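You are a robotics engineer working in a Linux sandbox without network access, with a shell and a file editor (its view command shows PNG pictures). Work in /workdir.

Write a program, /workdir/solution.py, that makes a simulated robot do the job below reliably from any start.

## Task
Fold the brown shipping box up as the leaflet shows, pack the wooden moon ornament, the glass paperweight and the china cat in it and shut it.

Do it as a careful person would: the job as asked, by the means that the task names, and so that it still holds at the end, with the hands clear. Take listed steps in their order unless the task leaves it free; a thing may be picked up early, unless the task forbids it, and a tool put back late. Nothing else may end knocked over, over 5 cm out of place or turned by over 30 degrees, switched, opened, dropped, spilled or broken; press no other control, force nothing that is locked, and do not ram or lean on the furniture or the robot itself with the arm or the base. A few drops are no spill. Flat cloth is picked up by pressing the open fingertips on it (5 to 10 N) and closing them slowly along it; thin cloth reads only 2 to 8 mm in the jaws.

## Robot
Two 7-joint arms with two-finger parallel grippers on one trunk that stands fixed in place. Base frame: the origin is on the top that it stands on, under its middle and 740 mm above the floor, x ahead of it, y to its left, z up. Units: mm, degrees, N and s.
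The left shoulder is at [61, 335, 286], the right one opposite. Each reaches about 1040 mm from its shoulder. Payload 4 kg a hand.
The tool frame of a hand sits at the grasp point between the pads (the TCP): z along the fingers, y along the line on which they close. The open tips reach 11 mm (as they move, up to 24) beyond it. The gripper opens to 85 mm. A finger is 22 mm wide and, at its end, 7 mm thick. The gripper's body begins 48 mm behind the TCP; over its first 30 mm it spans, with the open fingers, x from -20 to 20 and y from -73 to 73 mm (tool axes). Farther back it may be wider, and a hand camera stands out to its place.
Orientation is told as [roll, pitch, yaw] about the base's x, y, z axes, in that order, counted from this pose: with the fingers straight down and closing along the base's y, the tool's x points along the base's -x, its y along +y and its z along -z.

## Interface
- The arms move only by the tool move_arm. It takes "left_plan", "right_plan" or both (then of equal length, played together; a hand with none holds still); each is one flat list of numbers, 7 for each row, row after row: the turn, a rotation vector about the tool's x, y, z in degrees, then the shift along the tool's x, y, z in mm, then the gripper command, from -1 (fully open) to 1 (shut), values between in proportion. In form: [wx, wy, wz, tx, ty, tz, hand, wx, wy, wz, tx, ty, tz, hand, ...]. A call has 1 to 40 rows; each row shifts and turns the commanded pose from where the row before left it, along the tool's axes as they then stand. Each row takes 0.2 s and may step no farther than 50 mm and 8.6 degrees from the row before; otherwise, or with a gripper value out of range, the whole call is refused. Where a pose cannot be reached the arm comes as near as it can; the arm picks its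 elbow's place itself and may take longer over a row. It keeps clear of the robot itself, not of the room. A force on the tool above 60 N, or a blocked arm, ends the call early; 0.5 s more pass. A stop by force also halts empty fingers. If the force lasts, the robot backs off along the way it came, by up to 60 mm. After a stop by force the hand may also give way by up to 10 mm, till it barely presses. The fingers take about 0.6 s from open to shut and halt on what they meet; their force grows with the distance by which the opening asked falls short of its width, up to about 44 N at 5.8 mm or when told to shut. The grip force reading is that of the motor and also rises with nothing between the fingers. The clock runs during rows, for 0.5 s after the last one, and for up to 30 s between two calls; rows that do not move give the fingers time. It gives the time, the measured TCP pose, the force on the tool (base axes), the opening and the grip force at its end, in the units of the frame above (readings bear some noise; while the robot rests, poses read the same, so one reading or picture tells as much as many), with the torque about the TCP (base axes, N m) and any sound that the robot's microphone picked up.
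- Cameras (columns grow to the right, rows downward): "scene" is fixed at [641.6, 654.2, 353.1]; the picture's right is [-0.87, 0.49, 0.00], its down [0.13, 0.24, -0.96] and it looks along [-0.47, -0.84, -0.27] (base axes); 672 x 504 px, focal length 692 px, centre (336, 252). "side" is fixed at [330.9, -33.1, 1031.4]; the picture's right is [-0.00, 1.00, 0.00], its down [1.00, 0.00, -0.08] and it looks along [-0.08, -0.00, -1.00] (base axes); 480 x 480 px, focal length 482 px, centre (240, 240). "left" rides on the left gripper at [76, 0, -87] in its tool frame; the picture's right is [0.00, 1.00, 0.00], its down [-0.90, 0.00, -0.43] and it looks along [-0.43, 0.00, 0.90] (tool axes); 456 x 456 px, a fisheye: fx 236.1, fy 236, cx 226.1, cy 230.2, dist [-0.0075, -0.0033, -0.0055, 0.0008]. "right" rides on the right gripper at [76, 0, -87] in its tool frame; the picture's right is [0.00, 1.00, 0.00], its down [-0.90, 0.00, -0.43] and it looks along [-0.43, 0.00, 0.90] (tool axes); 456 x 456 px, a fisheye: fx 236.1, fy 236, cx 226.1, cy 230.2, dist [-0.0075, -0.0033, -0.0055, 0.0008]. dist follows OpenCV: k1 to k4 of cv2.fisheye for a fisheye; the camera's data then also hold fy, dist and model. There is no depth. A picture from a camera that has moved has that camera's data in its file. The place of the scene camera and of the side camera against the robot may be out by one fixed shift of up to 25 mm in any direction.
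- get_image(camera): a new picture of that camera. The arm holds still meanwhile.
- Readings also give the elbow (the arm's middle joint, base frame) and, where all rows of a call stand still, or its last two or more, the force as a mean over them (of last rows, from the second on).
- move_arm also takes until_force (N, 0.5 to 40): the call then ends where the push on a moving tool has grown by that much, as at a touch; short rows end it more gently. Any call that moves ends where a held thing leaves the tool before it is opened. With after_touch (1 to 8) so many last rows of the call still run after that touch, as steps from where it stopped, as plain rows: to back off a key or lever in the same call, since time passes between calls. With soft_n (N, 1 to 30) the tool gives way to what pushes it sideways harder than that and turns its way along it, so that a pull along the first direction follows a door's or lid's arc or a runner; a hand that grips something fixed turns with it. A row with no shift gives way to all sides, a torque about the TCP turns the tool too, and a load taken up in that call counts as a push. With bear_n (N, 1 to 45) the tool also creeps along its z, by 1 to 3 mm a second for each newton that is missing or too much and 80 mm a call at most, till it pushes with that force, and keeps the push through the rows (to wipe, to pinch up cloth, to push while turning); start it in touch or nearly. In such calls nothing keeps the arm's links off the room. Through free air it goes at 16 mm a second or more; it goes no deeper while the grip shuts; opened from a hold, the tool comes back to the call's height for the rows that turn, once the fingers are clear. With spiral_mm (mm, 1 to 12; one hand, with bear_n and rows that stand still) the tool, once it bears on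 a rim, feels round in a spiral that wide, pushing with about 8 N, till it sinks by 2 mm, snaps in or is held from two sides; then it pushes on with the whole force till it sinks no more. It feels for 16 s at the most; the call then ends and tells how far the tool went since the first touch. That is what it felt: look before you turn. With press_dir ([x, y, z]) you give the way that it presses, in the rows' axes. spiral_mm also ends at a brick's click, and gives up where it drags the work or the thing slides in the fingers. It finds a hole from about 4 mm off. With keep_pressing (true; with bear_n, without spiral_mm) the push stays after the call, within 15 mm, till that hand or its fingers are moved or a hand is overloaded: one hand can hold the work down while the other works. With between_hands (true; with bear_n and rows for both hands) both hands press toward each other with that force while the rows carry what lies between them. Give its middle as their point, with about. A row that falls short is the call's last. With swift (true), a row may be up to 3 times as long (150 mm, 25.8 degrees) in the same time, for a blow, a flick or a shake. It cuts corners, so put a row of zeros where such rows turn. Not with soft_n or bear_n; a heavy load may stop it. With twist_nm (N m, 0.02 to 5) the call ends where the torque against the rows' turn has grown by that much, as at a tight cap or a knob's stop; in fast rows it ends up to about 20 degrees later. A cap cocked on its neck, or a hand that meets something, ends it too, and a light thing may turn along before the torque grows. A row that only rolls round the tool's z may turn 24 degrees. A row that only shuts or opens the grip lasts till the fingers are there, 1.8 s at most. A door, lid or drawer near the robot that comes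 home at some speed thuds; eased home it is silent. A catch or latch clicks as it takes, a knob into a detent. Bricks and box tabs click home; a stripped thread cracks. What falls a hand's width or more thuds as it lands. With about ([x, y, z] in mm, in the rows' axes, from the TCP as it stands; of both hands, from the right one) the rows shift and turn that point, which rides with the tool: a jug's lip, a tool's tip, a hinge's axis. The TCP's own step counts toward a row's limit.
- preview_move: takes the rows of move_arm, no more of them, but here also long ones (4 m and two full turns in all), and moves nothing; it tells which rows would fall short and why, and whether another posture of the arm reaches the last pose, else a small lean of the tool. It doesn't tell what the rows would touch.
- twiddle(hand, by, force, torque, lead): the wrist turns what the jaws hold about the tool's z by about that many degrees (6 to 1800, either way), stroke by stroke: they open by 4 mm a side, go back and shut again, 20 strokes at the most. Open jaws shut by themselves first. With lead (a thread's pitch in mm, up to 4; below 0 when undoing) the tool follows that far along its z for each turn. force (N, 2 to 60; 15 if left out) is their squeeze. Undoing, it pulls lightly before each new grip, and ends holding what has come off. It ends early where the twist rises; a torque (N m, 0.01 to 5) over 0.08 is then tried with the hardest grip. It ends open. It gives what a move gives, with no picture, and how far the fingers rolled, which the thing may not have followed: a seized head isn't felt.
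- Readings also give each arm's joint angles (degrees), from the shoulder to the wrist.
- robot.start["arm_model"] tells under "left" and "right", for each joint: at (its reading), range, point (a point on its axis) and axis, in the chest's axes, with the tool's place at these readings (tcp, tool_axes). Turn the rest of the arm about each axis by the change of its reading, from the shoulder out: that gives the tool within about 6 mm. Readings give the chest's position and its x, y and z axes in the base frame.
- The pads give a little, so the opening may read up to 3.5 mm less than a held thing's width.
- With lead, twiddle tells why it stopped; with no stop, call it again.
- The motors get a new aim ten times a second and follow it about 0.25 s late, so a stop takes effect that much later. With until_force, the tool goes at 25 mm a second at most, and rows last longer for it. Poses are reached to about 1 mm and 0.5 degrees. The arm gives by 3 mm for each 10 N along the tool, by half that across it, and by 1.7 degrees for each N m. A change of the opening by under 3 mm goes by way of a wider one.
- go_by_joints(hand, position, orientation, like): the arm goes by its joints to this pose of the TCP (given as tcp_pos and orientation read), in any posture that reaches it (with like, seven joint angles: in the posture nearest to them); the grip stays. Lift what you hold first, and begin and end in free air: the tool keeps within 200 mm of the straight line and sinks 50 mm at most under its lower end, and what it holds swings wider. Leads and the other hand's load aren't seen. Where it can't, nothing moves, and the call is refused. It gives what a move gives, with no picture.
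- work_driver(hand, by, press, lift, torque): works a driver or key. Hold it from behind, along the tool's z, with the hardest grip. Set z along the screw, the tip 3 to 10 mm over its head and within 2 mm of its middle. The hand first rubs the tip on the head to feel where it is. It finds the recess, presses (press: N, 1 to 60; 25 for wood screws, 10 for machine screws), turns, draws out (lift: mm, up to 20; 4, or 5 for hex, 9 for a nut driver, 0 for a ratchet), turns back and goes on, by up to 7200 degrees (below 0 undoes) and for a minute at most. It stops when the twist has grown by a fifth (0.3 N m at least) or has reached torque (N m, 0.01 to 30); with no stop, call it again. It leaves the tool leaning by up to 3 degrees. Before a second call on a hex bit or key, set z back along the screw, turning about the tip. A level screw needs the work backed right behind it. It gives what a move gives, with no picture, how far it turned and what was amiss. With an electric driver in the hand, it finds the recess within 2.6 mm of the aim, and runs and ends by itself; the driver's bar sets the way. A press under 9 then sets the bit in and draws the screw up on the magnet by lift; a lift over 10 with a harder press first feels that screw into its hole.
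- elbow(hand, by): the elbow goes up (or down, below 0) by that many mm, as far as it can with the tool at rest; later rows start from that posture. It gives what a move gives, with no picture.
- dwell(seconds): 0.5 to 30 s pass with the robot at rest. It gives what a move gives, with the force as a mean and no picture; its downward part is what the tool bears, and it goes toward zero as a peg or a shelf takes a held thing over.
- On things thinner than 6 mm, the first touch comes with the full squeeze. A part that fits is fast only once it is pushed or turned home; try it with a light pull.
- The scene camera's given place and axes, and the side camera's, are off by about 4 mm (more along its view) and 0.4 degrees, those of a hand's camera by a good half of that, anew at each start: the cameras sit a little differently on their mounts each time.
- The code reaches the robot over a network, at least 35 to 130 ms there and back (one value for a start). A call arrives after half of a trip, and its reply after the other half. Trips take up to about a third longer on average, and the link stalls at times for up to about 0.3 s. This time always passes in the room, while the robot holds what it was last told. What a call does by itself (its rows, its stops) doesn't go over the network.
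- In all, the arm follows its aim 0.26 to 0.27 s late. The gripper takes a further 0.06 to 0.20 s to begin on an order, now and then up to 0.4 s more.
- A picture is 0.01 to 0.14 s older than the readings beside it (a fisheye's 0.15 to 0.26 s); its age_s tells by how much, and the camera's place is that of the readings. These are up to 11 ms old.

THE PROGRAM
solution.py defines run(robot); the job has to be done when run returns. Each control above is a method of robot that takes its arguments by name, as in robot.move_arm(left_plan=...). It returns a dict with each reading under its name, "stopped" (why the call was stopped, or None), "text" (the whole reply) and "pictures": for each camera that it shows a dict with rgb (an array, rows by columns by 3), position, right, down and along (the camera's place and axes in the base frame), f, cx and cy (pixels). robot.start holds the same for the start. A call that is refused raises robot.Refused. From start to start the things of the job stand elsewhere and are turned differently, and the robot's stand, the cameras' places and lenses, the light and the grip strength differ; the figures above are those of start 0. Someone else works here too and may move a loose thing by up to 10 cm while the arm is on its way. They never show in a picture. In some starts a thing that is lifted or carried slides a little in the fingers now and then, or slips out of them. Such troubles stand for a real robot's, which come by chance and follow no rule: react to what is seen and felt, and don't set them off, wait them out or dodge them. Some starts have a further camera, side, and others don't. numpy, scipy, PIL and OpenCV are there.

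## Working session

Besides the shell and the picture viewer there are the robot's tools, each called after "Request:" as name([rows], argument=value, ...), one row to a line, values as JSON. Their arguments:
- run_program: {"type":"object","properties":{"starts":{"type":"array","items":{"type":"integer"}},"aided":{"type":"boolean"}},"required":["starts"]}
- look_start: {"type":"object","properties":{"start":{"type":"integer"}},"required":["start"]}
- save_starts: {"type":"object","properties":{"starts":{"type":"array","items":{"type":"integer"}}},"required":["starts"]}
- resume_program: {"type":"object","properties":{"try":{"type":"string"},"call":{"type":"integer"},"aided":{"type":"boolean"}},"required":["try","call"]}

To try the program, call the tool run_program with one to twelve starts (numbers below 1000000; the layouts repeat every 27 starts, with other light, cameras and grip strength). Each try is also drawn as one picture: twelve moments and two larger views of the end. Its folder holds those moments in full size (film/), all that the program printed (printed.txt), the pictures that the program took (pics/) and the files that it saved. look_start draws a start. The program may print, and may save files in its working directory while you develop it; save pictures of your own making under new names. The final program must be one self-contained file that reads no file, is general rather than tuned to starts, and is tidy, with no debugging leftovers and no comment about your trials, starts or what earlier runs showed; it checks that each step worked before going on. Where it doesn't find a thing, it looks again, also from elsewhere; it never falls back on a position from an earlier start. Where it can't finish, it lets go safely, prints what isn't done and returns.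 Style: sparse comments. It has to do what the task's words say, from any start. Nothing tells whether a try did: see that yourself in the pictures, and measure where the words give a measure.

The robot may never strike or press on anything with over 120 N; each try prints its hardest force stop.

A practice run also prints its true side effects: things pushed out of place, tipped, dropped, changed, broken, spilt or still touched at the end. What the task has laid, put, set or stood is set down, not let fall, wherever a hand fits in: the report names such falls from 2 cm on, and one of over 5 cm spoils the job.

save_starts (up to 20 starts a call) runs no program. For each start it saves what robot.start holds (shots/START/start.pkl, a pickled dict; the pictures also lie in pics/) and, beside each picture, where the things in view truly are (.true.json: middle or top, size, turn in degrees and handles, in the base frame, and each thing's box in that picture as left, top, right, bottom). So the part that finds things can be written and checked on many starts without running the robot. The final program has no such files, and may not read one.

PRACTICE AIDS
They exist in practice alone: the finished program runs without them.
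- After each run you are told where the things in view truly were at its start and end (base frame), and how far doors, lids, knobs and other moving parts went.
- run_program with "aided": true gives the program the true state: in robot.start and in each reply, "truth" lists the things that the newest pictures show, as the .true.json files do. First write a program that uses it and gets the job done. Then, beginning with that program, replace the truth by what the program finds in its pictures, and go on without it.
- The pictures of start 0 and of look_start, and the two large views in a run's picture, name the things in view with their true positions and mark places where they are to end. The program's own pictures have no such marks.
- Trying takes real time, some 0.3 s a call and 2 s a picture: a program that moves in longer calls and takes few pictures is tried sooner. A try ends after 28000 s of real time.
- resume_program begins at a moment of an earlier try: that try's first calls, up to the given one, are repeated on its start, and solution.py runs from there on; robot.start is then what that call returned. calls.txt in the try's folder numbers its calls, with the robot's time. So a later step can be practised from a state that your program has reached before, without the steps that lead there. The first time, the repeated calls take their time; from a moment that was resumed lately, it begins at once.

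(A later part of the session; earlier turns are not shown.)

```bash
cd /workdir && cat src/f_plan.py
```

```text
# Planning

AMPLE, FAIR, LEAST = 20, 6, -9
BEYOND_FINGERS = np.r_[2:5, 7:17]
CELL = vec(20, 20, 10)
GRID = np.stack(np.meshgrid(np.arange(-60., 481, 20), np.arange(-520., 521, 20), np.arange(0., 360, 10), indexing='ij'), -1)
PLACES, MOVES = GRID.reshape(-1, 3), np.r_[np.diag(CELL), -np.diag(CELL)]


def cell_of(places):
    index = np.rint((places - PLACES[0]) / CELL).astype(int)
    return np.ravel_multi_index(np.moveaxis(index, -1, 0), GRID.shape[:3], mode=('clip', 'clip', 'wrap'))


def on_grid(place):
    return (PLACES[0, :2] <= place[:2]).all() and (place[:2] <= PLACES[-1, :2]).all()


def styles(**choices):
    """All combinations of the choices, each of which maps its values to what they cost."""
    return [SimpleNamespace(**dict(zip(choices, values)), cost=sum(choices[key][v] for key, v in zip(choices, values)))
            for values in product(*choices.values())]


def leans(*sizes):
    return {(0, 0): 0} | {tuple(toward(angle, size)): size * size / 200 for size in sizes for angle in range(0, 360, 45)}


def tilts(*sizes):
    return {0: 0} | {sign * size: size * size / 90 for size in sizes for sign in (1, -1)}


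def any_yaw(spacing):
    return dict.fromkeys(range(0, 360, spacing), 0)


class Role:
    """The ways that one hand may take its part in a step, each as key poses in the box's frame."""

    def __init__(self, ways, path, card=(), gap=0, with_box=True, bears=False):
        p, axes = stacked([stacked(path(way)) for way in ways])
        centres, radii = hand_at(p, axes, gap)
        near = np.arange(len(radii)) if bears else BEYOND_FINGERS
        clear = np.full(len(ways), 99.)
        if len(card):
            clear = (cKDTree(card).query(centres[..., near, :])[0] - radii[near]).min((1, 2)) + 16
        keep = np.flatnonzero(clear > min(22 if bears else 14, clear.max() - 4))
        self.ways, self.p, self.axes = [ways[k] for k in keep], p[keep], axes[keep]
        self.gap, self.with_box, self.bears, self.limits = gap, with_box, bears, {1: AMPLE, -1: AMPLE}
        self.costs = np.array([way.cost for way in self.ways]) + np.maximum(AMPLE - clear[keep], 0) / 4

    def rate(self, side, box, room, arm=None):
        """Each way's margin, cost and spheres with this arm."""
        p, axes = (box.point(self.p), box.axes @ self.axes) if self.with_box else (self.p, self.axes)
        margins, centres, radii = room.margin(side, p, axes, self.gap)
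        costs = self.costs
        if self.bears:
            margins = np.minimum(margins, room.on_table(tip_of((p, axes))[..., 0]) - 20)
        if arm:
            costs = costs + norm(p[:, 0] - arm.aim[0]) / 300 + np.linalg.norm(axes[:, 0] - arm.aim[1], axis=(1, 2)) / 3
        return SimpleNamespace(margins=np.minimum(margins.min(1), self.limits[side]), costs=costs, centres=centres, radii=radii)


def parking(side):
    return [reach_to((x, side * y, 330), side * yaw) for x, y, yaw in
            ((370, 200, -60), (340, 290, -45), (370, 420, -45), (130, 660, 0), (470, 260, -90))]


PARKED = {side: Role(styles(spot=dict(enumerate([0, 0, 1, 2, 2]))), lambda way: [parking(side)[way.spot]], with_box=False)
          for side in (1, -1)}


def arrange(step, box, room, arms=None):
    """The best choice of arms and ways for a step with the box where it is."""
    best = SimpleNamespace(score=-999, margin=-999)
    for side in (1, -1):
        work = step.work.rate(side, box, room, arms and arms[side])
        if (work.margins - work.costs).max() < max(best.score, -45):
            best.score = max(best.score, min(-45, work.margins.max()) - 20)
            continue
        role = step.help or PARKED[-side]
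        helper = role.rate(-side, box, room, arms and arms[-side])
        margins = np.minimum(np.minimum(work.margins[:, None], helper.margins), step.hands_apart)
        costs = work.costs[:, None] + helper.costs
        order = np.argsort(costs - margins, axis=None)[:96]
        for batch in np.array_split(order, max(1, len(order) // 8)):
            w, h = np.unravel_index(batch, costs.shape)
            if (margins - costs)[w[0], h[0]] <= best.score:
                break
            gaps = arms_apart(work.centres[w][:, :, None], work.radii, helper.centres[h][:, None], helper.radii).min((1, 2))
            least = np.minimum(margins[w, h], gaps)
            k = (least - costs[w, h]).argmax()
            if least[k] - costs[w[k], h[k]] > best.score:
                best = SimpleNamespace(score=least[k] - costs[w[k], h[k]], margin=least[k], side=side,
                                       work=step.work.ways[w[k]], help=role.ways[h[k]])
    return best


def at_places(points, places):
    return np.swapaxes((places * (1, 1, 0))[..., None] + np.tensordot(turn(UP, places[:, 2]), points, (-1, -1)), 1, 2)


def offset(a, b):
    """From place a to place b, turning the short way round."""
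    change = b - a
    return np.concatenate([change[..., :2], wrap(change[..., 2:])], -1)


def setting(step, box, room):
    """How much room the card itself has for a step, and how well the table bears it."""
    clear = room.distance(box.point(step.swept)).min(initial=99) + 2
    return min(clear, room.on_table(box.point(step.footing)[:, 0]).min())


def leeway(patches, places, room, gaps=None):
    """How much room these parts of the card have with the box at each of these places. Flat card passes under the trunk."""
    if gaps is None:
        gaps = 2 * room.on_table(at_places(vec((0, 0, 0), (0, 70, 0)), places)[..., 0]).min(1) - 140
    for patch in patches:
        standing = patch[:, 2] > 8
        for points, field in (patch[~standing], room.from_things), (patch[standing], room.distance):
            hopeful = np.flatnonzero(gaps > -20)
            for part in np.array_split(hopeful, len(hopeful) // 8000 + 1) if len(points) and len(hopeful) else ():
                gaps[part] = np.minimum(gaps[part], field(at_places(points, places[part])).min(1))
    return gaps


class Slides:
    """The places to which the box can slide, and the ways there. Only by a standing wall can it be turned."""

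    def __init__(self, box, room):
        self.box, self.patches, self.free = box, box.moved((0, 0, 0)).patches(), vec(1, 1, len(box.raised()) > 0)
        places = np.vstack([box.place, PLACES if self.free[2] else PLACES[PLACES[:, 2] == 0] + box.yaw * UP])
        gaps = leeway(self.patches, places, room)
        self.gap = gaps[0]
        keep = self.enough(places, gaps)
        self.places, self.tree = places[keep], cKDTree(self.cells(places[keep]), boxsize=(360, 360, 36))
        links = self.tree.sparse_distance_matrix(self.tree, 1.8, output_type='coo_matrix')
        links.data = (links.data + .01) * (1 + np.maximum(24 - gaps[keep][links.col], 0) / 12)
        self.lengths, self.previous = dijkstra(links, indices=0, return_predecessors=True)

    @staticmethod
    def cells(places):
        return (places / CELL + 360) % (360, 360, 36)

    def enough(self, places, gaps):
        return gaps >= np.minimum(9, self.gap - 2 + 3 * norm(offset(self.box.place, places) / CELL))

    def nearest(self, place):
        return self.tree.query(self.cells(place))[1]

    def way_to(self, place):
        way, k = [self.box.place + (place - self.box.place) * self.free], self.nearest(place)
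        while (k := self.previous[k]) > 0:
            way.append(self.places[k])
        way = np.array([self.box.place, *reversed(way)])
        way[:, 2] = np.unwrap(way[:, 2], period=360)
        return way if self.lengths[self.nearest(place)] < np.inf else None


class Outlook:
    """Rates places for the box by the steps to come, so that it isn't folded into a corner that it can't slide out of."""
    GOOD, HOPELESS = 7, 90

    def __init__(self, room):
        self.room, self.scores, self.gaps, self.maps, self.lacks, self.finds = room, {}, {}, {}, {}, []
        self.order = np.random.default_rng(0).permutation(len(PLACES))
        self.floor = leeway(Box(0, 0, 0).patches()[:1], PLACES, room)

    def prospect(self, step, place):
        key = step, *place
        if key not in self.scores:
            box = Frame(*place)
            margin = setting(step, box, self.room)
            self.scores[key] = margin - 60 if margin < LEAST else min(margin, arrange(step, box, self.room).score)
        return self.scores[key]

    def regions(self, step, groups):
        """Numbers the regions of the grid within which the box can slide once this is done first of the steps to come.

        The second map also numbers the places at their borders.
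        """
        others = tuple(other for other in groups[0] if other is not step)
        if (step, others) not in self.maps:
            free = self.floor > 11
            for patch in step.after.folded({name: other.before.angles[name] for other in others for name in other.result}).patches():
                if patch.tobytes() not in self.gaps:
                    self.gaps[patch.tobytes()] = leeway([patch], PLACES, self.room, self.floor.copy())
                free &= self.gaps[patch.tobytes()] > 11
            free = free.reshape(GRID.shape[:3])
            labels, count = ndimage.label(np.dstack([free, free[..., :1]]), np.ones((3, 3, 3)))
            seams = np.zeros((count + 1, count + 1))
            seams[labels[..., 0], labels[..., -1]] = 1
            labels = connected_components(seams)[1][labels[..., :-1]]
            self.maps[step, others] = labels.ravel(), np.where(free, labels, ndimage.maximum_filter(labels, 3, mode='wrap')).ravel()
        return self.maps[step, others]

    def best(self, step, cells):
        """The best prospect found for a step among these places of the grid, starting from those that suit other steps."""
        found, budget = {}, 120
        for k in [k for k in self.finds[::-1] if cells[k]] + list(self.order[cells[self.order]][:1500]):
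            found[k] = self.prospect(step, PLACES[k])
            budget -= 1 if found[k] > LEAST - 60 else .05
            if found[k] >= self.GOOD or budget < 0:
                break
        for seeds in 5, 4, 3, 2, 1, 1, 1:
            if max(found.values()) < self.GOOD:
                tops = PLACES[sorted(found, key=found.get)[-seeds:]]
                found |= {k: self.prospect(step, PLACES[k]) for k in cell_of(tops[:, None] + MOVES).ravel() if cells[k]}
        top = max(found, key=found.get)
        self.finds = [k for k in self.finds if k != top] + [top] * int(found[top] > LEAST)
        return found[top]

    def want(self, score):
        return max(0, self.GOOD - score, self.GOOD - 2 * score) + self.HOPELESS * (score < LEAST)

    def lack(self, groups, cells, limit):
        """The least room that the steps will lack in all, up to a limit, with the box free to slide among these places."""
        least = limit if groups else 0
        for step in groups[0] if groups else ():
            regions = self.regions(step, groups)[1]
            sizes = np.bincount(regions[cells & (regions > 0)], minlength=1)
            for region in np.argsort(-sizes)[:3]:
                if sizes[region] and least > 1:
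                    want = self.want(self.best(step, cells & (regions == region)))
                    if want < least - 1:
                        least = min(least, want + self.lack_after(groups, step, region, least - want))
        return least

    def lack_after(self, groups, step, region, limit):
        others = tuple(other for other in groups[0] if other is not step)
        lack, bound = self.lacks.get((step, others, region), (0, 0))
        if bound <= lack < limit:
            cells = (self.regions(step, groups)[0] == region) & (region > 0)
            lack = self.lack([others] * bool(others) + groups[1:], cells, limit)
            self.lacks[step, others, region] = lack, limit
        return lack

    def lack_from(self, groups, step, place, limit):
        """What a step lacks at a place and the later ones will then lack, up to a limit."""
        want = self.want(self.prospect(step, place))
        if want < limit:
            want += self.lack_after(groups, step, self.regions(step, groups)[1][cell_of(place)], limit - want)
        return min(want, limit)

    def targets(self, groups, slides, limit):
        """Places and what is lacking from there on, best first: good for one of the next steps, and for many after it."""
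        values, lacks = {}, {}

        def rate(places):
            places = np.array([place for place in places if tuple(place) not in values and on_grid(place)]).reshape(-1, 3)
            for place in places[slides.enough(places, leeway(slides.patches, places, self.room))] if len(places) else ():
                length = slides.lengths[slides.nearest(place)]
                if length < np.inf:
                    lacks[tuple(place)] = lack = min(self.lack_from(groups, step, place, limit) for step in groups[0])
                    scores = (score for group in groups for score in sorted((self.prospect(step, place) for step in group), reverse=True))
                    least = next(scores)
                    values[tuple(place)] = 2 * min(least, 16) - 4 * lack - length
                    while least > 0 and lack < limit:
                        least = min(least, next(scores, 0))
                        values[tuple(place)] += np.clip(least, 0, 14)
            return sorted(values, key=values.get, reverse=True)

        reached = np.flatnonzero(slides.lengths < np.inf)
        order = reached[np.argsort(np.random.default_rng(0).random(len(reached)) * (slides.lengths[reached] + 6))]
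        known = [place for (step, *place), score in self.scores.items() if step in groups[0] and score > LEAST]
        known = [slides.box.place + (place - slides.box.place) * slides.free for place in [*known[-150:], *PLACES[self.finds]]]
        ranked = rate([*known, *slides.places[order[:150]]])
        for seeds, size in ((5, 1), (4, 1), (3, 1), (2, 1), (2, .5), (1, .5), (1, .25)):
            ranked = rate([seed + move * slides.free * size for seed in ranked[:seeds] for move in MOVES])
        return [(vec(*place), lacks[place]) for place in ranked]


def as_state(side, pose):
    """A pose as fingertip position, yaw and lean, with the yaw counted the way the wrist can turn."""
    yaw, lean = yaw_and_lean(pose[1])
    outward = bearing(pose[0] - WRIST * pose[1][:, 2] - SHOULDERS[side])
    return np.r_[tip_of(pose), outward + wrap(yaw - outward), lean]


def as_poses(states):
    axes = down(states[..., 3], states[..., 4:])
    return states[..., :3] - axes @ TIP, axes


def route(side, start, goal, gap, room, card, other, load=False):
    """A free way for one arm, as poses at short steps, or None. A load is kept low."""
    a, b = as_state(side, start), as_state(side, goal)
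    floor, tree = min(a[2], b[2]), cKDTree(card) if len(card) else None
    pace = vec(45, 45, 40, 8, 8, 8)

    def rate(ways):
        states = (ways[:, :-1, None] + np.linspace(0, 1, 11)[:, None] * np.diff(ways, axis=1)[:, :, None]).reshape(len(ways), -1, 6)
        p, axes = as_poses(states)
        margins, centres, radii = room.margin(side, p, axes, gap)
        margins = np.minimum(margins, arms_apart(centres, radii, *other))
        if load:
            centres, radii = np.concatenate([p[:, :, None], centres], 2), np.r_[26, radii]
            margins = np.minimum(margins, room.distance(p) - 30)
        if tree:
            margins = np.minimum(margins, (tree.query(centres[:, :, :17], distance_upper_bound=90)[0] - radii[:17]).min(-1))
        from_ends = [margins[:, k, None] - 1 + norm((states - end) / pace) * 6 for k, end in ((0, a), (-1, b))]
        wanted = np.minimum(np.minimum(*from_ends), 14 if load else 22)
        lack = np.maximum(wanted - margins, 0)
        rows = (np.abs(np.diff(ways, axis=1)) / pace).max(-1).sum(1)
        fit = (margins > np.minimum(wanted, 8) - 4).all(1)
        return rows + 2 * lack.max(1) + 3 * lack.mean(1) + 100 * ~fit + load * states[..., 2].mean(1) / 3, fit

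    ways = []
    for height, bulge in product((0, 70, 130, 200, 270, 340), (None, 270, 340, 420)):
        first, last = (np.r_[end[:2], max(end[2], height), end[3:]] for end in (a, b))
        middle = (first + last) / 2
        if bulge:
            headings = [bearing(end[:3] - SHOULDERS[side]) for end in (a, b)]
            middle[:2] = SHOULDERS[side][:2] + toward(np.mean(headings), bulge)
        ways.append([a, first, middle, last, b])
    ways, chance = np.array(ways), np.random.default_rng(0)
    costs, fit = rate(ways)
    for attempt in range(14):
        order = costs.argsort()[:6]
        ways, costs, fit = ways[order], costs[order], fit[order]
        if fit[0] and attempt >= (5 if load else 0):
            break
        tried = np.repeat(ways, 12, 0)
        tried[:, 1:-1] += chance.normal(size=(len(tried), 3, 6)) * pace * chance.uniform(.1, 1.5, (len(tried), 3, 1)) * (1, 1, 1, 2, .8, .8)
        tried[:, 1:-1, 2], tried[..., 4:] = np.maximum(tried[:, 1:-1, 2], floor), np.clip(tried[..., 4:], -50, 50)
        ways, (costs, fit) = np.vstack([ways, tried]), (np.r_[old, new] for old, new in zip((costs, fit), rate(tried)))
    if not fit[costs.argmin()]:
        return None
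    way = ways[costs.argmin()]
    states = [np.linspace(u, v, int((np.abs(v - u) / pace).max()) + 2)[1:] for u, v in zip(way, way[1:]) if norm(v - u) > 1]
    return between(start, list(zip(*as_poses(np.vstack(states))))) if states else [goal]
```

```bash
cd /workdir && sed -n 1,440p src/g_steps.py
```

```text
# The steps

HOVER = 110


def holding(spots, card):
    ways = styles(spot=spots, yaw=any_yaw(90), lean=leans(20))
    return Role(ways, lambda way: [reach_to((*way.spot, z), way.yaw, way.lean) for z in (HOVER, 3)], card, bears=True)


class Step:
    """A step of the job. The working hand makes the fold while the other holds the box down.

    Subclasses give the name, the crease angles that result, the ways of each hand and the motion.
    """
    result, help, press, hold_height, gap, hover = {}, None, 42, 3, 0, HOVER
    former, finished = None, False
    footing = np.array([(x, y, 0) for x in (-60, 60) for y in (-50, 50)], float)

    def prepare(self, before):
        """Works out the card's shapes during the step, from its shape before."""
        self.before, self.after = before, before.folded(self.result)
        inside = vec(*product(range(-80, 81, 40), (-60, 0, 60), [10]))
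        clouds = np.array([shape.cloud() for shape in (before, *self.shapes())])
        rising = clouds[:, clouds[..., 2].max(0) > 8].reshape(-1, 3)
        self.swept = np.unique(np.vstack([inside, np.maximum(rising, (-999, -999, 10))]), axis=0)

    def shapes(self):
        return [self.before, self.after]

    def card_except(self, *names):
        return self.before.folded(dict.fromkeys(names, 0)).raised()

    @cached_property
    def hands_apart(self):
        if not self.help:
            return AMPLE
        (work, a), (helper, b) = (hand_at(role.p, role.axes, role.gap) for role in (self.work, self.help))
        return np.array([apart(way[:, None, None], a, helper, b).min((0, 2)) for way in work])

    def courses(self, plan):
        """The key poses of the two hands, in the box's frame."""
        path, held = self.path(plan.work), self.help and self.hold_pose(plan.help)
        return [raised_to(path[0], self.hover), *path], [raised_to(held, HOVER), shifted(held, -15 * UP)] if held else []

    def hold_pose(self, way):
        return reach_to((*way.spot, self.hold_height), way.yaw, way.lean)

    def consider(self, job):
        """Takes in whatever else than the box the step depends on."""

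    def attempt(self, job):
        """One go at the step. Returns whether the pictures then show it done."""
        plan = arrange(self, job.box, job.room, job.arms)
        job.note('plan', step=self.name, plan=plan)
        if min(plan.margin, setting(self, job.box, job.room)) < LEAST:
            raise Trouble('there is no room for it')
        self.work.costs[self.work.ways.index(plan.work)] += 4
        if not job.begin(plan, *([job.box.pose(pose) for pose in course] for course in self.courses(plan)), self.gap):
            raise Trouble('the arms would not reach')
        self.finished = False
        try:
            self.perform(job, plan)
            job.box, self.finished = job.box.folded(self.result), True
        except Trouble as trouble:
            print(f'While {self.name}: {trouble}.')
        job.lift_hands(plan.side)
        job.locate(job.look())
        return self.done(job)

    def set_back(self, job):
        """After a failure, whether the step that this one builds on has come undone."""
        return self.former and not self.former.done(job)

    def perform(self, job, plan):
        worker, helper = job.arms[plan.side], job.arms[-plan.side]
        if self.help:
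            job.hold(helper, self.hold_pose(plan.help), self.press)
        self.motion(job, worker, plan.work)

    def role(self, ways, card):
        def whole(path):
            return [raised_to(path[0], self.hover), *path, raised_to(path[-1], HOVER)]

        return Role(ways, lambda way: whole(self.path(way)), card, self.gap)


class Crease(Step):
    """Catches a flat panel by its edge, lifts it and bends it far enough to stay at its angle."""

    def __init__(self, name, panel, middle, width, offsets, bend, rest, spots):
        self.name, self.panel, self.width, self.bend, self.offsets, self.spots = name, panel, width, bend, offsets, spots
        self.result = self.at(rest)
        self.frame = Frame(*middle, bearing(vec(*PANELS[panel][2])))
        self.footing = self.frame.point([(-100, 0, 0), *((width + 28, along, 0) for along in offsets)])

    def at(self, angle):
        """The crease angles with the panel at this one. Ears that hang on it get splayed by the table."""
        return {self.panel: angle} | {name: -30 * (angle > 50) for name, panel in PANELS.items() if panel[0] == self.panel}

    def shapes(self):
        return [self.before.folded(self.at(angle)) for angle in (45, 90, self.bend)]

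    @cached_property
    def work(self):
        ways = styles(along=self.offsets, yaw={0: 0, 180: .5}, tilt=tilts(12, 22))
        return self.role(ways, self.before.raised())

    @cached_property
    def help(self):
        spots = {tuple(self.frame.point([*spot, 0])[:2]): cost for spot, cost in self.spots.items()}
        return holding(spots, np.vstack([shape.raised() for shape in self.shapes()]))

    def pose(self, way, out, z, lean=6):
        return self.frame.pose(reach_to((out, way.along, z), way.yaw, (-lean, way.tilt), (-11, 0)))

    def path(self, way):
        end = self.width * cosd(self.bend)
        return [self.pose(way, self.width + 9, 0), self.pose(way, .7 * self.width, .7 * self.width),
                self.pose(way, end, 25, 0), self.pose(way, end, 15, 0)]

    def motion(self, job, arm, way):
        w, k, angle = self.width, self.width / 45.5, job.box.angles[self.panel]
        outward = job.box.axes @ self.frame.axes[:, 0]
        ground = beyond = 0

        def stroke(*points):
            job.move(arm, *[job.box.pose(self.pose(way, out + beyond, z + ground, *lean)) for out, z, *lean in points])

        if angle < 22:
            ground = job.touch(arm, job.box.pose(self.pose(way, w + 9, 0)))
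            out = w - 13
            stroke((w + 4, -.5), (w - .5, -1), (w - 6.5, -1.5), (out, -2))
            for _ in range(3):
                lack = 21 - arm.force @ outward
                if lack > 2:
                    out -= min(8, lack)
                    stroke((out, -2))
            give = arm.lag @ outward
            beyond = out + give - w
            job.note('edge', beyond=beyond, give=give, ground=ground, force=arm.force @ outward)
            if arm.force @ outward < 13 or not -16 < beyond < 8:
                raise Trouble('the finger missed the edge')
            stroke(*[(w * cosd(t) - give * share, w * sind(t) - 2) for t, share in
                     ((3, 1), (6, 1), (10, 1), (14, 1), (18, 1), (22, 1), (26, .95), (31, .85), (36, .75), (42, .6))])
        else:
            stroke((w * cosd(angle) + 14, 60, 3), (w * cosd(angle) + 12, min(29 * k, w * sind(angle) - 10), 3))
        stroke(*[(out * k, 29 * k, lean) for out, lean in ((19, 5), (14, 4), (9, 2), (4, 0), (-2, 0))
                 if out * k < w * cosd(angle) + 10])
        if self.bend > 135:
            out, z = -.85 * w - 10, w * sind(self.bend) + 1
            stroke(*[(u * k, v * k, 0) for u, v in ((-9, 30), (-17, 30), (-27, 28), (-38, 24))],
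                   *[(out, max(z, v * k), 0) for v in (20, 13, 0)])
            job.dwell(6)
            stroke(*[(u * k, v * k, 0) for u, v in ((-36, 26), (-23, 34), (-9, 38), (6, 38), (21, 38))])
        else:
            job.dwell(1)
            stroke(*[(out, 24, 0) for out in (6, 12, 20, 30, 40)])

    def done(self, job):
        job.choose([self.at(angle) for angle in range(0, 125, 5)])
        return job.box.angles[self.panel] > (74 if self.bend > 135 else 28)


class Ear(Step):
    """Sweeps one of the side walls' ears round into the box."""
    press = 15

    def __init__(self, name, panel, across, end):
        self.name, self.panel, self.across, self.end, self.result = name, panel, across, end, {panel: 90}

    def shapes(self):
        return [self.before.folded({self.panel: angle}) for angle in (-35, 30, 90, 150)]

    @cached_property
    def work(self):
        # A hand that leans onto the ear's top edge tips the wall, and the ear then digs into the card below.
        away = {lean: cost for lean, cost in leans(14, 26).items() if toward(15) * (self.across, self.end) @ lean >= 0}
        return self.role(styles(yaw={0: 0, 90: 1, 180: 0, 270: 1}, lean=away), self.card_except(self.panel))

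    @cached_property
    def help(self):
        spots = {(x, y): abs(x) / 40 for x, y in ((0, 220), (-55, 190), (55, 190), (0, -150), (-60, -150), (60, -150))}
        return holding(spots | {(0, -self.end * 30): 1}, np.vstack([shape.raised() for shape in self.shapes()]))

    def pose(self, way, angle, clear):
        along, behind = vec(-self.across * sind(angle), self.end * cosd(angle)), vec(self.across * cosd(angle), self.end * sind(angle))
        half = np.abs(vec(*behind, 0) @ down(way.yaw)[:, :2]) @ (11, 4.6)
        slant = min(0, behind @ way.lean) * -.3
        spot = vec(self.across * 100, self.end * 73.4) + 40 * along + (1.5 + half + slant + clear) * behind
        return reach_to((*spot, 9 + norm(vec(*way.lean)) / 7), way.yaw, way.lean)

    def beside_wall(self, way, x):
        return reach_to((self.across * x, self.end * 58, 35), way.yaw, way.lean, (-self.across * (4.6 if way.yaw % 180 else 11), 0))

    def path(self, way):
        return [*(self.pose(way, angle, 0) for angle in (-50, 20, 90, 150)), self.beside_wall(way, 114)]

    def motion(self, job, arm, way):
        first = min(job.box.angles[self.panel], 40) - 12

        def stroke(angles, clear):
            job.move(arm, *[job.box.pose(self.pose(way, angle, clear)) for angle in angles])

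        start = job.box.pose(self.pose(way, first, 10))
        job.move(arm, raised_to(start, 65), raised_to(start, 30), start, step=20, rest=0)
        stroke(np.linspace(first + 5, max(30, first + 10), 5), -1)
        job.note('ear', force=job.box.axes.T @ arm.force)
        if norm(arm.force) > 7:
            stroke([15, 0], 6)
            raise Trouble('the ear caught on the card')
        stroke(np.linspace(45, 150, 9), -1)
        job.dwell(3)
        stroke(np.linspace(150, 80, 5), 2)
        # The wall has given way outward, and only an upright one will stop the front.
        outside, upright = (job.box.pose(self.beside_wall(way, x)) for x in (114, 94.5))
        job.move(arm, raised_to(arm.aim, 65), raised_to(outside, 65), outside, upright, step=20)
        job.note('upright', force=job.box.axes.T @ arm.force)
        job.dwell(1.5)
        job.move(arm, outside, step=10)

    def done(self, job):
        return job.measure(self.panel, range(-50, 111, 10)) > 66


def on_front(angles, reach=44):
    """Where a point of the inner wall is, this far from the rim, as the front's three creases bend: y and z."""
    slopes, lengths = np.cumsum(angles), vec(45, 6.7, reach)
    return vec(-76.5 - lengths @ cosd(slopes), lengths @ sind(slopes))


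FRONTS = [dict(front=front, rim=rim, inner=inner) for front in (0, 12, 25, 38, 52)
          for rim, inner in ((1, 1), (20, 1), (42, 2), (45, 13), (55, 25), (58, 45), (75, 2), (75, 35), (95, 10))]


class FrontUp(Step):
    """One open finger lifts the front's free edge by friction, so that the other gets under it and raises it."""
    name, result, gap = 'raising the front', {'front': 44, 'rim': 2, 'inner': 1}, WIDE
    footing = np.array([(-90, -205, 0), (90, -205, 0), (0, 60, 0)], float)

    def shapes(self):
        return [self.before.folded({'front': angle}) for angle in (20, 50, 95)]

    @cached_property
    def work(self):
        return self.role(styles(hand={1: 0, -1: 0}, yaw={-90: 0, 90: .5}, lean={0: 0, 10: 4}), ())

    @cached_property
    def help(self):
        spots = {(0, 50): 0, (-40, 50): 1, (40, 50): 1, (0, 25): 0, (-45, 20): 1, (45, 20): 1}
        return holding(spots, np.vstack([shape.raised() for shape in self.shapes()]))

    @staticmethod
    def pose(way, finger, y, z, roll=0, skew=0):
        k = way.hand
        pose = reach_to((0, 0, z), way.yaw, (-k * roll, way.lean), (finger * k * 45.5, 11), OPEN_TIP)
        return Frame(k * (43 + finger * 45.5), y, k * skew).pose(pose)

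    def path(self, way):
        return [self.pose(way, 1, -183, 0), self.pose(way, -1, -140, 50), self.pose(way, -1, -76, 68)]

    def motion(self, job, arm, way):
        def stroke(*poses, spin=8):
            job.move(arm, *[job.box.pose(self.pose(way, *pose)) for pose in poses], spin=spin)

        def edge(angles, push, drop=0):
            return on_front(angles) + (push + 1.2, ground - drop)

        ground, y = job.touch(arm, job.box.pose(self.pose(way, 1, -183, 0, -1, 4))), -174
        stroke(*[(1, u, ground - .3, -1, 4) for u in (-180, -177, y)])
        while arm.force @ job.box.axes[:, 1] > -4 and y < -161:
            y += 2
            stroke((1, y, ground - .3, -1, 4))
        force = -arm.force @ job.box.axes[:, 1]
        push, drop = y + 171 + (9 - force) / 1.35, 91 * sind(8)
        job.note('front edge', y=y, force=force, push=push, ground=ground)
        if abs(ground) > 2.5 or force < 2.5:
            raise Trouble('the finger missed the edge')
        stroke((1, *edge((0, 0, 0), push, 1), -1, 4), *[(1, *edge((t, t, t), push), -1, 4) for t in (2, 4, 6)])
        stroke((1, *edge((6, 6, 6), push), 8, 4), spin=5)
        stroke((1, *edge((6, 6, 6), push), 8, 0), (-1, *edge((6, 6, 6), push, drop), 8, -3), spin=2)
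        # The edge sticks to the finger, so the push has to ease as it rises, or the rim buckles in place of the front.
        stroke((-1, *edge((10, 9, 8), push - 1, drop), 4, -3), (-1, *edge((15, 11, 10), push - 2.5, drop), 0, -2),
               *[(-1, *edge((t, 12, 10), push - eased, drop)) for t, eased in ((22, 4), (30, 5), (40, 6), (50, 6), (60, 6))])
        stroke((-1, -88, 74), (-1, -76, 68))
        job.dwell(3)
        stroke((-1, -100, 68), (-1, -135, 60), (-1, -165, 55), (-1, -180, 60))

    def done(self, job):
        job.choose(FRONTS)
        return job.box.angles['front'] + job.box.angles['rim'] / 2 > 20


class RollOver(Step):
    """Stands the front up and bends its rim and inner wall over the ears, so that their creases take a set."""
    name, result, press, hover = 'rolling the front over', {'front': 52, 'rim': 55, 'inner': 25}, 28, 120
    footing = np.array([(0, -195, 0), (0, 60, 0)], float)

    def shapes(self):
        return [self.before, self.before.folded({'front': 92, 'rim': 30, 'inner': 5}), self.before.folded({'front': 90, 'rim': 90})]

    @cached_property
    def work(self):
        return self.role(styles(x={0: 0, 15: 1.5, -15: 1.5}, yaw={-90: 0, 90: .5}, tilt=tilts(12, 24)), ())

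    @cached_property
    def help(self):
        spots = {(0, 58): 0, (-40, 55): 1, (40, 55): 1, (0, 100): 3}
        return holding(spots, np.vstack([shape.raised() for shape in self.shapes()]))

    @staticmethod
    def pose(way, y, z, lean=0):
        return reach_to((way.x, y, z), way.yaw, (way.tilt, lean))

    def path(self, way):
        return [self.pose(way, -186, 8), self.pose(way, -80, 84), self.pose(way, -30, 68),
                self.pose(way, -28, 35, 12), self.pose(way, -46, 15, 12)]

    def motion(self, job, arm, way):
        def stroke(*points, lean=12, step=6, **options):
            job.move(arm, *[job.box.pose(self.pose(way, *point, lean)) for point in points], step=step, **options)
            job.note('roll', at=points[-1], force=job.box.axes.T @ arm.force)

        stroke((-186, 8), lean=0, step=25)
        stroke((-126, 8), lean=0, until_force=2.5)
        radius = -88 - job.box.local(tip_of(arm.pose))[1]
        arc = [(-88 - radius * cosd(t), 8 + max(.9 * radius, 30) * sind(t)) for t in range(10, 91, 10)]
        stroke(*arc, (-87, 82), (-73, 84), (-59, 80), (-51, 75), (-44, 71), (-37, 69), (-30, 68), lean=0, step=20)
        # The edge now lies under the fingertip, which draws the front back off the ears.
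        stroke((-31, 67), (-34, 63), (-36, 58), (-36, 50))
        for point in (-35, 42), (-35, 35), (-36, 28), (-39, 22), (-44, 18):
            stroke(point)
            if norm(arm.force) > 20:
                break
        job.dwell(2)
        stroke((-30, point[1] + 10), (-30, 55))

    def done(self, job):
        job.choose(FRONTS)
        return job.box.angles['front'] > 30 and job.box.angles['rim'] > 32


class LockFront(RollOver):
    """Takes the inner wall down with one finger, squeezes it to the front and presses the rim till the tabs are home."""
    name, result, gap = 'locking the front', {'front': 89, 'rim': 89, 'inner': 90}, 42
    footing = Step.footing

    @cached_property
    def work(self):
        return self.role(styles(x={0: 0, 15: 1, -15: 1}, yaw={0: 0, 180: 0}, tilt=tilts(12, 24)), ())

    def pose(self, way, y, z, lean=0, gap=gap):
        """By the inner finger's pad."""
        return reach_to((way.x, y, z + abs(way.tilt) / 5), way.yaw, (way.tilt, lean), (0, gap / 2))

    def path(self, way):
        return [self.pose(way, -135, 12, -14), self.pose(way, -80, 50, -14), self.pose(way, -39, 35),
                self.pose(way, -50, 5), self.pose(way, -68, 5, 0, 9)]

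    def motion(self, job, arm, way):
        def stroke(*points, lean=0, step=8):
            job.move(arm, *[job.box.pose(self.pose(way, *point, lean, max(arm.opening, 9))) for point in points], step=step)
            job.note('roll', at=points[-1], force=job.box.axes.T @ arm.force, gap=arm.gap)
            if norm(arm.force) > 26:
                raise Trouble('the inner wall jammed')

        stroke((-135, 12), (-122, 12), (-105, 26), (-86, 34), lean=-14, step=15)
        job.dwell(1)
        # The outer finger runs lower, so it stands the front up again before the inner one gets to the edge.
        stroke((-86, 46), (-80, 49.5), (-62, 49.5), lean=-14)
        stroke((-48, 49), (-38, 47), lean=-14)
        stroke((-39, 35))
        stroke((-40, 26), (-43, 18))
        stroke((-46, 11), (-49, 5))
        for arm.opening, y, z in ((36, -53, 4.5), (28, -57, 4.5), (0, -68, 5.5), (0, -68, 5.5)):
            stroke((y, z))
        if arm.gap > 12:
            stroke((-68, 11), step=2)
        squeezed = arm.gap < 12
        job.grip(arm, 22 if squeezed else self.gap)
        job.lift(arm, 70)
        if not squeezed:
            raise Trouble('the inner wall would not come to the front')
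        arm.opening = 0
        job.touch(arm, job.box.pose(reach_to((way.x, -73, 48 + abs(way.tilt) / 5), way.yaw, (way.tilt, 0))), above=10)
        for _ in range(7):
            if arm.force[2] < 22:
                job.move(arm, shifted(arm.aim, -3 * UP))
        job.note('rim', z=tip_of(arm.pose)[2], force=arm.force, clicks=job.clicks)

    def done(self, job):
        if job.choose([self.result, *FRONTS]) or job.clicks < 2:
            return False
        job.box = job.box.folded(self.result)
        return True


class LiftLid(Step):
    """Lifts the lid by its flap till the back's crease takes a set, so that a finger can get under its edge."""
    name, result, press, gap = 'lifting the lid', {'back': 8}, 25, 30

    def shapes(self):
        return [self.before.folded({'back': angle}) for angle in (0, 18, 36)]

    @cached_property
    def work(self):
        return self.role(styles(x={0: 0, 35: 1, -35: 1}, yaw={0: 0, 180: 0}, tilt=tilts(14, 28)), ())

    @cached_property
    def help(self):
        return holding({(0, -20): 0, (-35, -20): .5, (35, -20): .5}, np.vstack([shape.raised() for shape in self.shapes()]))

    @staticmethod
    def pose(way, angle):
        p, axes = reach_to((way.x, 261, 20), way.yaw, (way.tilt, -8), end=14 * UP)
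        hinge = vec(way.x, 76.5, 1.5)
        return hinge + turn(X, angle) @ (p - hinge) * (1 + angle / 1500), turn(X, .9 * angle) @ axes

    def path(self, way):
        return [self.pose(way, 0), self.pose(way, 36), self.pose(way, 16)]

    def motion(self, job, arm, way):
        def stroke(angles):
            job.move(arm, *[job.box.pose(self.pose(way, angle)) for angle in angles])

        start = job.box.pose(self.pose(way, min(job.box.angles['back'], 12) / 2))
        job.move(arm, raised_to(start, 70), start, step=15, rest=0)
        job.grip(arm, 0)
        if 1 < arm.gap < 7:
            stroke(range(4, 37, 4))
            job.dwell(3)
            stroke(range(32, 15, -4))
        held = 1 < arm.gap < 7
        job.grip(arm, self.gap)
        job.move(arm, shifted(arm.aim, -55 * arm.aim[1][:, 2]))
        if not held:
            raise Trouble('the fingers missed the flap')

    def done(self, job):
        return self.finished
```

```bash
cd /workdir && sed -n 441,800p src/g_steps.py
```

```text
def lid_edge(way, angle, lean, length=189, drop=15):
    """A closed hand behind the far edge of the lid, with the back and lid raised as one."""
    y, z = vec(76.5, 1.5 - drop) + toward(angle, length)
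    return reach_to((way.x, y, max(z, 4 + abs(way.tilt) / 12)), way.yaw, (way.tilt, lean), (0, -11))


class BackUp(LiftLid):
    """Pushes the back up from behind. The hand leans outward, so that the lid's edge rides up the fingers."""
    name, result, gap = 'raising the back', {'back': 41}, 0

    def shapes(self):
        return [self.before.folded({'back': angle}) for angle in (8, 30, 60, 90)]

    @cached_property
    def work(self):
        return self.role(styles(x={0: 0, 35: 1, -35: 1}, yaw={90: 0, -90: 4}, tilt=tilts(14, 28), lean={16: 0, 7: 5}), ())

    @staticmethod
    def pose(way, angle):
        return lid_edge(way, angle, max(way.lean, (angle - 40) / 3.4), 187 - way.lean / 2.3, 19)

    def path(self, way):
        return [shifted(self.pose(way, 5), 24 * Y), self.pose(way, 50), self.pose(way, 94)]

    def motion(self, job, arm, way):
        def stroke(*poses):
            job.move(arm, *[job.box.pose(pose) for pose in poses], step=30)

        stroke(self.path(way)[0], *[self.pose(way, t) for t in (5, 7, 10, 13, 17, 23, 30, 40, 50, 60, 70, 80, 88, 94)])
        job.dwell(5)
        stroke(*[self.pose(way, t) for t in (80, 70, 60, 50, 40, 32)], shifted(self.pose(way, 32), vec(0, 25, 70)))

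    def done(self, job):
        return job.measure('back', range(0, 71, 5)) > 28

    def set_back(self, job):
        return job.box.angles['back'] < 20


class Carry(Step):
    """Takes an ornament and sets it down elsewhere. The hand keeps its lean, so the ornament stays upright."""
    gap, LEANS = 70, tilts(12, 24, 34, 44)

    @staticmethod
    def grasp(frame, yaw, lean, z):
        return frame.pose(reach_to((0, 0, z + 13 + abs(lean) / 7), yaw, toward(yaw, lean), end=10 * UP))

    def setting_down(self, frame, yaws, **options):
        return Role(styles(yaw=yaws, lean=self.LEANS), lambda way: [self.grasp(frame, way.yaw, way.lean, z) for z in (65, 3)],
                    gap=self.gap, **options)

    def consider(self, job):
        """Finds each arm's best grasp for each lean, with the ornament where it now stands."""
        place, turns = self.ornament.place, self.ornament.turns
        if place:
            skews = {yaw: abs(wrap(yaw * 360 / turns)) * turns / 360 * (turns > 10) for yaw in range(0, 360, 15)}
            ways = styles(yaw={yaw: min(skew / 4, 9) for yaw, skew in skews.items() if skew < 20 or turns > 90}, lean=dict.fromkeys(self.LEANS, 0))
            role = Role(ways, lambda way: [self.grasp(place, way.yaw, way.lean, z) for z in (85, 0)], gap=self.gap, with_box=False)
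            job.update_room(self.ornament)
            self.grasps = {}
            for side, arm in job.arms.items():
                rated = role.rate(side, None, job.room, arm)
                order = (rated.margins - rated.costs).argsort()
                best = {role.ways[k].lean: (role.ways[k].yaw, rated.margins[k] - role.ways[k].cost) for k in order}
                self.grasps[side] = {lean: yaw for lean, (yaw, _) in best.items()}
                self.work.limits[side] = vec(*[best[way.lean][1] for way in self.work.ways])
            job.update_room()

    def approach(self, job):
        """Brings an open hand over the ornament, as often as it turns out to stand elsewhere."""
        ornament = self.ornament
        for _ in range(4):
            expected = ornament.place or job.search(ornament)
            self.consider(job)
            plan = arrange(self, job.box, job.room, job.arms)
            job.note('carry', plan=plan, yaw=plan.margin > LEAST and self.grasps[plan.side][plan.work.lean])
            if plan.margin < LEAST:
                raise Trouble('no hand can get at it')
            arm, yaw = job.arms[plan.side], self.grasps[plan.side][plan.work.lean]
            arm.opening = 78
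            over = self.grasp(expected, yaw, plan.work.lean, 85)
            drop = self.grasp(self.goal(job), plan.work.yaw, plan.work.lean, 65)
            job.travel({job.arms[-plan.side]: job.clear_of(arm, between(over, [drop], 150, 40) + [over]), arm: over})
            place = job.sight(ornament, job.look(arm))
            if place and norm(place.origin - expected.origin) < 20:
                turned = wrap((place.yaw - expected.yaw) * 360 / ornament.turns) * ornament.turns / 360
                if abs(turned) < 16:
                    return plan, Frame(*place.origin[:2], expected.yaw + turned * (ornament.turns > 10) + yaw)
        raise Trouble('it was not where it was last seen')

    def take(self, job, arm, spot, lean):
        ornament = self.ornament
        job.move(arm, self.grasp(spot, 0, lean, 42), step=25)
        if not job.sight(ornament, job.look(arm)) or norm(ornament.place.origin - spot.origin) > 9:
            raise Trouble('it was moved')
        if job.move(arm, self.grasp(spot, 0, lean, 0), step=5, until_force=5):
            raise Trouble('a finger came down on something')
        job.grip(arm, 0)
        job.note('grasp', gap=arm.gap, force=arm.force)
        if not ornament.width - 7 < arm.gap < 62:
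            raise Trouble('the fingers missed it')
        arm.carrying = True
        job.update_room(ornament)
        job.move(arm, self.grasp(spot, 0, lean, 16), step=8)

    def attempt(self, job):
        job.outlook = None
        plan, spot = self.approach(job)
        arm, way = job.arms[plan.side], plan.work

        def setting(z):
            return self.grasp(self.goal(job), way.yaw, way.lean, z + 3)

        try:
            self.take(job, arm, spot, way.lean)
            width = arm.gap
            for _ in range(3):
                job.travel({arm: setting(62)})
                if arm.gap < width - 8:
                    raise Trouble('it slipped out of the fingers')
                if job.locate(job.look()) < 10:
                    break
            job.move(arm, setting(62), setting(22), step=15, rest=1)
            job.move(arm, setting(-8), step=3, until_force=2.5)
            job.note('set', z=arm.pose[0][2] - setting(0)[0][2], gap=arm.gap)
            self.ornament.place, arm.carrying = self.goal(job).inner(0, 0, way.yaw + self.ornament.place.yaw - spot.yaw), False
            job.grip(arm, width + 12)
            job.move(arm, setting(20), setting(100), step=20)
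        except Trouble as trouble:
            print(f'While {self.name}: {trouble}.')
            job.put_down(arm)
            job.lift(arm, HOVER)
        with suppress(Trouble):
            job.locate(job.look())
        done = bool(self.ornament.place and job.sight(self.ornament, job.views)) and self.done(job)
        job.update_room()
        return done


class SetAside(Carry):
    """Takes an ornament out of the way of the folding."""

    def __init__(self, ornament, spot):
        self.name, self.ornament, self.spot = f'setting the {ornament.name} aside', ornament, Frame(*spot, 0)
        self.work = self.setting_down(self.spot, any_yaw(45), with_box=False)

    def goal(self, job):
        return self.spot

    def done(self, job):
        return norm(self.ornament.place.origin - self.spot.origin) < 40


class Pack(Carry):
    def __init__(self, ornament):
        self.name, self.ornament = f'packing the {ornament.name}', ornament

    @cached_property
    def work(self):
        slot = self.ornament.slot
        return self.setting_down(Frame(*slot, 0), any_yaw(180 if abs(slot[0]) > 20 else 90), card=self.before.raised())

    def goal(self, job):
        """The spot nearest to its own that the packed ornaments leave free."""
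        others = [job.box.local(other.place.origin)[:2] for other in job.ornaments if other.packed]
        slots = vec(*product(range(-60, 61, 4), range(-22, 39, 6)))
        room = np.min([np.full(len(slots), 62), *(norm(slots - other) for other in others)], 0)
        return job.box.inner(*slots[(room - norm(slots - self.ornament.slot) / 20).argmax()], 0)

    def done(self, job):
        x, y = job.box.local(self.ornament.place.origin)[:2]
        self.ornament.packed = abs(x) < 70 and -40 < y < 52
        return self.ornament.packed


class Preclose(Step):
    """Bends the lid over the box, up to where its wings would meet the sides, so that its crease takes a set."""
    name, result, press, hold_height, hover = 'creasing the lid', {'back': 49, 'lid': 28}, 20, 48, 170

    def shapes(self):
        return [self.before, self.before.folded({'back': 80}), self.before.folded({'back': 90, 'lid': 50})]

    @cached_property
    def work(self):
        return self.role(styles(x={0: 0, 30: 1, -30: 1}, yaw={90: 0, -90: 4}, tilt=tilts(14, 28)), ())

    @cached_property
    def help(self):
        ways = styles(x={0: 0, 45: .5, -45: .5}, yaw={-90: 0}, tilt=tilts(15, 28), lean={-4: 2, -12: 0, -22: 1})
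        return Role(ways, lambda way: [raised_to(self.hold_pose(way), HOVER), self.hold_pose(way)])

    def hold_pose(self, way):
        return reach_to((way.x, -74, 48), way.yaw, (way.tilt, way.lean), (0, 11))

    @staticmethod
    def on_lid(way, slope):
        return reach_to((way.x, 78 - 120 * cosd(slope) + 1.5 * sind(slope), 46.5 + 120 * sind(slope) + 1.5 * cosd(slope)),
                        way.yaw, (way.tilt, 15), (0, -11))

    def path(self, way):
        return [shifted(lid_edge(way, 30, 0), 14 * Y), lid_edge(way, 70, 12), self.on_lid(way, 80), self.on_lid(way, 40)]

    def motion(self, job, arm, way):
        def stroke(*poses):
            job.move(arm, *[job.box.pose(pose) for pose in poses])

        stroke(self.path(way)[0], *[lid_edge(way, t, t / 6) for t in (40, 50, 60, 70, 80)],
               *[self.on_lid(way, slope) for slope in (95, 85, 75, 65, 55, 48, 43, 39)])
        job.dwell(6)
        stroke(*[self.on_lid(way, slope) for slope in (45, 55, 65, 75, 85, 95, 105)], lid_edge(way, 60, 10),
               shifted(lid_edge(way, 60, 10), vec(0, 20, 60)))

    def done(self, job):
        job.choose([{}, *({'back': back, 'lid': lid} for back in (35, 48) for lid in range(0, 51, 7))])
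        return job.box.angles['back'] + job.box.angles['lid'] > 58


AJAR = [{'back': back, 'lid': lid, 'wing+': 52, 'wing-': 52} for back, lid in ((46, 26), (48, 45), (62, 45))]


class TuckWings(Step):
    """Both hands squeeze the wings in and carry the lid down till the wings are inside the walls."""
    name, result, hover = 'tucking the wings in', {'back': 76, 'lid': 76, 'wing+': 88, 'wing-': 88}, 190

    def shapes(self):
        return [self.before, self.before.folded({'back': 75, 'lid': 45}), self.after]

    def hand(self, across):
        return self.role(styles(across={across: 0}, yaw={0: 0, 180: 0}, tilt=tilts(16, 30)), ())

    work = cached_property(lambda self: self.hand(1))
    help = cached_property(lambda self: self.hand(-1))

    @staticmethod
    def pose(way, back, lid, half, depth, tilt, lean):
        slope, k = back + lid, way.across
        y, z = vec(76.5, 1.5) + toward(back, 45) + toward(slope, 92) + toward(slope + 90, depth)
        p, axes = reach_to((0, 0, 0), way.yaw, (lean * k, 0), (-11 * k, 0))
        pitch = turn(X, -np.clip(tilt + way.tilt, -36, 36))
        return vec(k * half, y, z) + pitch @ p, pitch @ axes

    def path(self, way):
        return [self.pose(way, 49, 28, 138, 0, -23, 3), self.pose(way, 49, 28, 95, 17, -23, 14),
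                self.pose(way, 80, 45, 95, 17, -5, 14), self.pose(way, 90, 74, 95, 17, 0, 14), self.pose(way, 90, 74, 115, 17, 0, 14)]

    def courses(self, plan):
        return [[raised_to(self.path(way)[0], self.hover), *self.path(way)] for way in (plan.work, plan.help)]

    def perform(self, job, plan):
        ways = {job.arms[plan.side]: plan.work, job.arms[-plan.side]: plan.help}
        back, lid = job.box.angles['back'], job.box.angles['lid']
        wing, tilt = min(job.box.angles['wing+'], job.box.angles['wing-'], 50) - 5, max(-30, min(0, 54 - back - lid))

        def stroke(*points, step=45):
            job.play({arm: between(arm.aim, [job.box.pose(self.pose(way, *point)) for point in points], step) for arm, way in ways.items()})
            job.note('tuck', at=points[-1], forces=[job.box.axes.T @ arm.force for arm in ways])

        def depth(angle):
            return 15 - 37.4 * (1 - sind(angle))

        stroke((back, lid, 108 + 37.4 * cosd(wing), depth(wing), tilt, 3), step=20)
        stroke(*[(back, lid, 96 + 37.4 * cosd(t) - 3.5 * k, depth(t), tilt, 3)
                 for k, t in zip(np.linspace(0, 1, 9), np.linspace(wing, 90, 9))])
        half = 91
        stroke((back, lid, half, 17, tilt, 14))
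        for _ in range(2):
            half = 93.5 - np.mean([way.across * arm.lag @ job.box.axes[:, 0] for arm, way in ways.items()])
            stroke((back, lid, half, 17, tilt, 14))
        if min(way.across * arm.force @ job.box.axes[:, 0] for arm, way in ways.items()) < 2:
            stroke((back, lid, 135, 10, tilt, 8))
            raise Trouble('the fingers missed the wings')
        stroke(*[(back + (90 - back) * k, lid + (48 - lid) * k, half, 17, tilt * (1 - k), 14) for k in np.linspace(0, 1, 15)[1:]])
        for angle in (54, 60, 66, 74):
            stroke((90, angle - 3, half, 17, 0, 14), (90, angle, half, 17, 0, 14))
            if sum(arm.force[2] for arm in ways) > 14:
                break
        stroke(*[(90, angle, out, 17, 0, 14) for out in (96, 102, 115)])

    def done(self, job):
        return job.choose([self.result, *AJAR]) == 0 and self.finished


class Shut(Step):
    """Presses the lid home with one finger, while the other holds the flap back till it is inside the front."""
    name, result, hover, gap = 'shutting the lid', {'back': 90, 'lid': 91}, 150, 45

    @cached_property
    def work(self):
        return self.role(styles(x={0: 0, 25: 1, -25: 1}, yaw={0: 0, 180: 0}, tilt=tilts(12, 24)), ())

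    def pose(self, way, y, z):
        """By the front finger's pad."""
        return reach_to((way.x, y + self.gap / 2, z + abs(way.tilt) / 5), way.yaw, (way.tilt, 0), end=21.5 * UP)

    def path(self, way):
        return [self.pose(way, -76, 120), self.pose(way, -55, 45)]

    def motion(self, job, arm, way):
        def stroke(*points):
            for point in points:
                job.move(arm, job.box.pose(self.pose(way, *point)), step=8)
                job.note('shut', at=point, force=job.box.axes.T @ arm.force)
                if norm(arm.force) > 14:
                    return False
            return True

        job.move(arm, job.box.pose(self.pose(way, -76, 110)), step=20, rest=0)
        if not stroke((-76, 82), (-56, 78), (-53, 70), (-53, 61)):
            raise Trouble('the flap would not go in')
        stroke((-60, 85), (-45, 85), (-45, 60), (-45, 52), (-45, 47), (-45, 43))
        if arm.pose[0][2] > job.box.pose(self.pose(way, -45, 49))[0][2]:
            raise Trouble('the lid would not go down')
        job.dwell(3)
        job.move(arm, shifted(arm.aim, 25 * UP), step=5)

    def done(self, job):
        return job.choose([self.after.angles, self.before.angles, *AJAR]) == 0 and self.finished


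def chain(*steps):
    for former, step in zip(steps, steps[1:]):
        step.former = former
    return [[step] for step in steps]


def all_steps(things):
    """The job's steps, in groups within which the order is free."""
    floor = {(x, y): (159 + x) / 25 + abs(y) / 40 for x in (-159, -125, -99) for y in (0, 45, -45)}
    lid = {(-140, 0): 0, (-140, -45): 1, (-140, 35): 1, (-110, -50): 2, (-110, 35): 2}
    walls = [Crease(f'folding the {name} side up', 'side' + tag, (99 * s, 0), 45.5, {0: 0, 35: 2, -35: 2}, 156, 87, floor)
             for name, tag, s in (('right', '+', 1), ('left', '-', -1))]
    ears = [Ear(f'folding the {name} {end} ear in', f'{end} ear{tag}', s, e)
            for end, e in (('front', -1), ('back', 1)) for name, tag, s in (('right', '+', 1), ('left', '-', -1))]
    wings = [Crease(f'creasing the {name} wing', 'wing' + tag, (94.6 * s, 207), 37.4, {0: 0, 20: 1.5, -20: 1.5}, 92, 46,
                    {(u, v * s): cost for (u, v), cost in lid.items()}) for name, tag, s in (('right', '+', 1), ('left', '-', -1))]
    flap = Crease('creasing the flap', 'flap', (0, 264.6), 38.4, {0: 0, 40: 1, -40: 1}, 171, 98,
                  {(-125, 0): 0, (-125, 45): 1, (-125, -45): 1})
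    groups = [walls, ears, *chain(FrontUp(), RollOver(), LockFront()), wings + [flap], *chain(LiftLid(), BackUp()),
              *([Pack(thing)] for thing in things), *chain(Preclose(), TuckWings(), Shut())]
    shape = Box(0, 0, 0)
    for group in groups:
        before, shape = shape, shape.folded({name: angle for step in group for name, angle in step.result.items()})
        for step in group:
            step.prepare(shape.folded({name: before.angles[name] for name in step.result}))
    return groups
```

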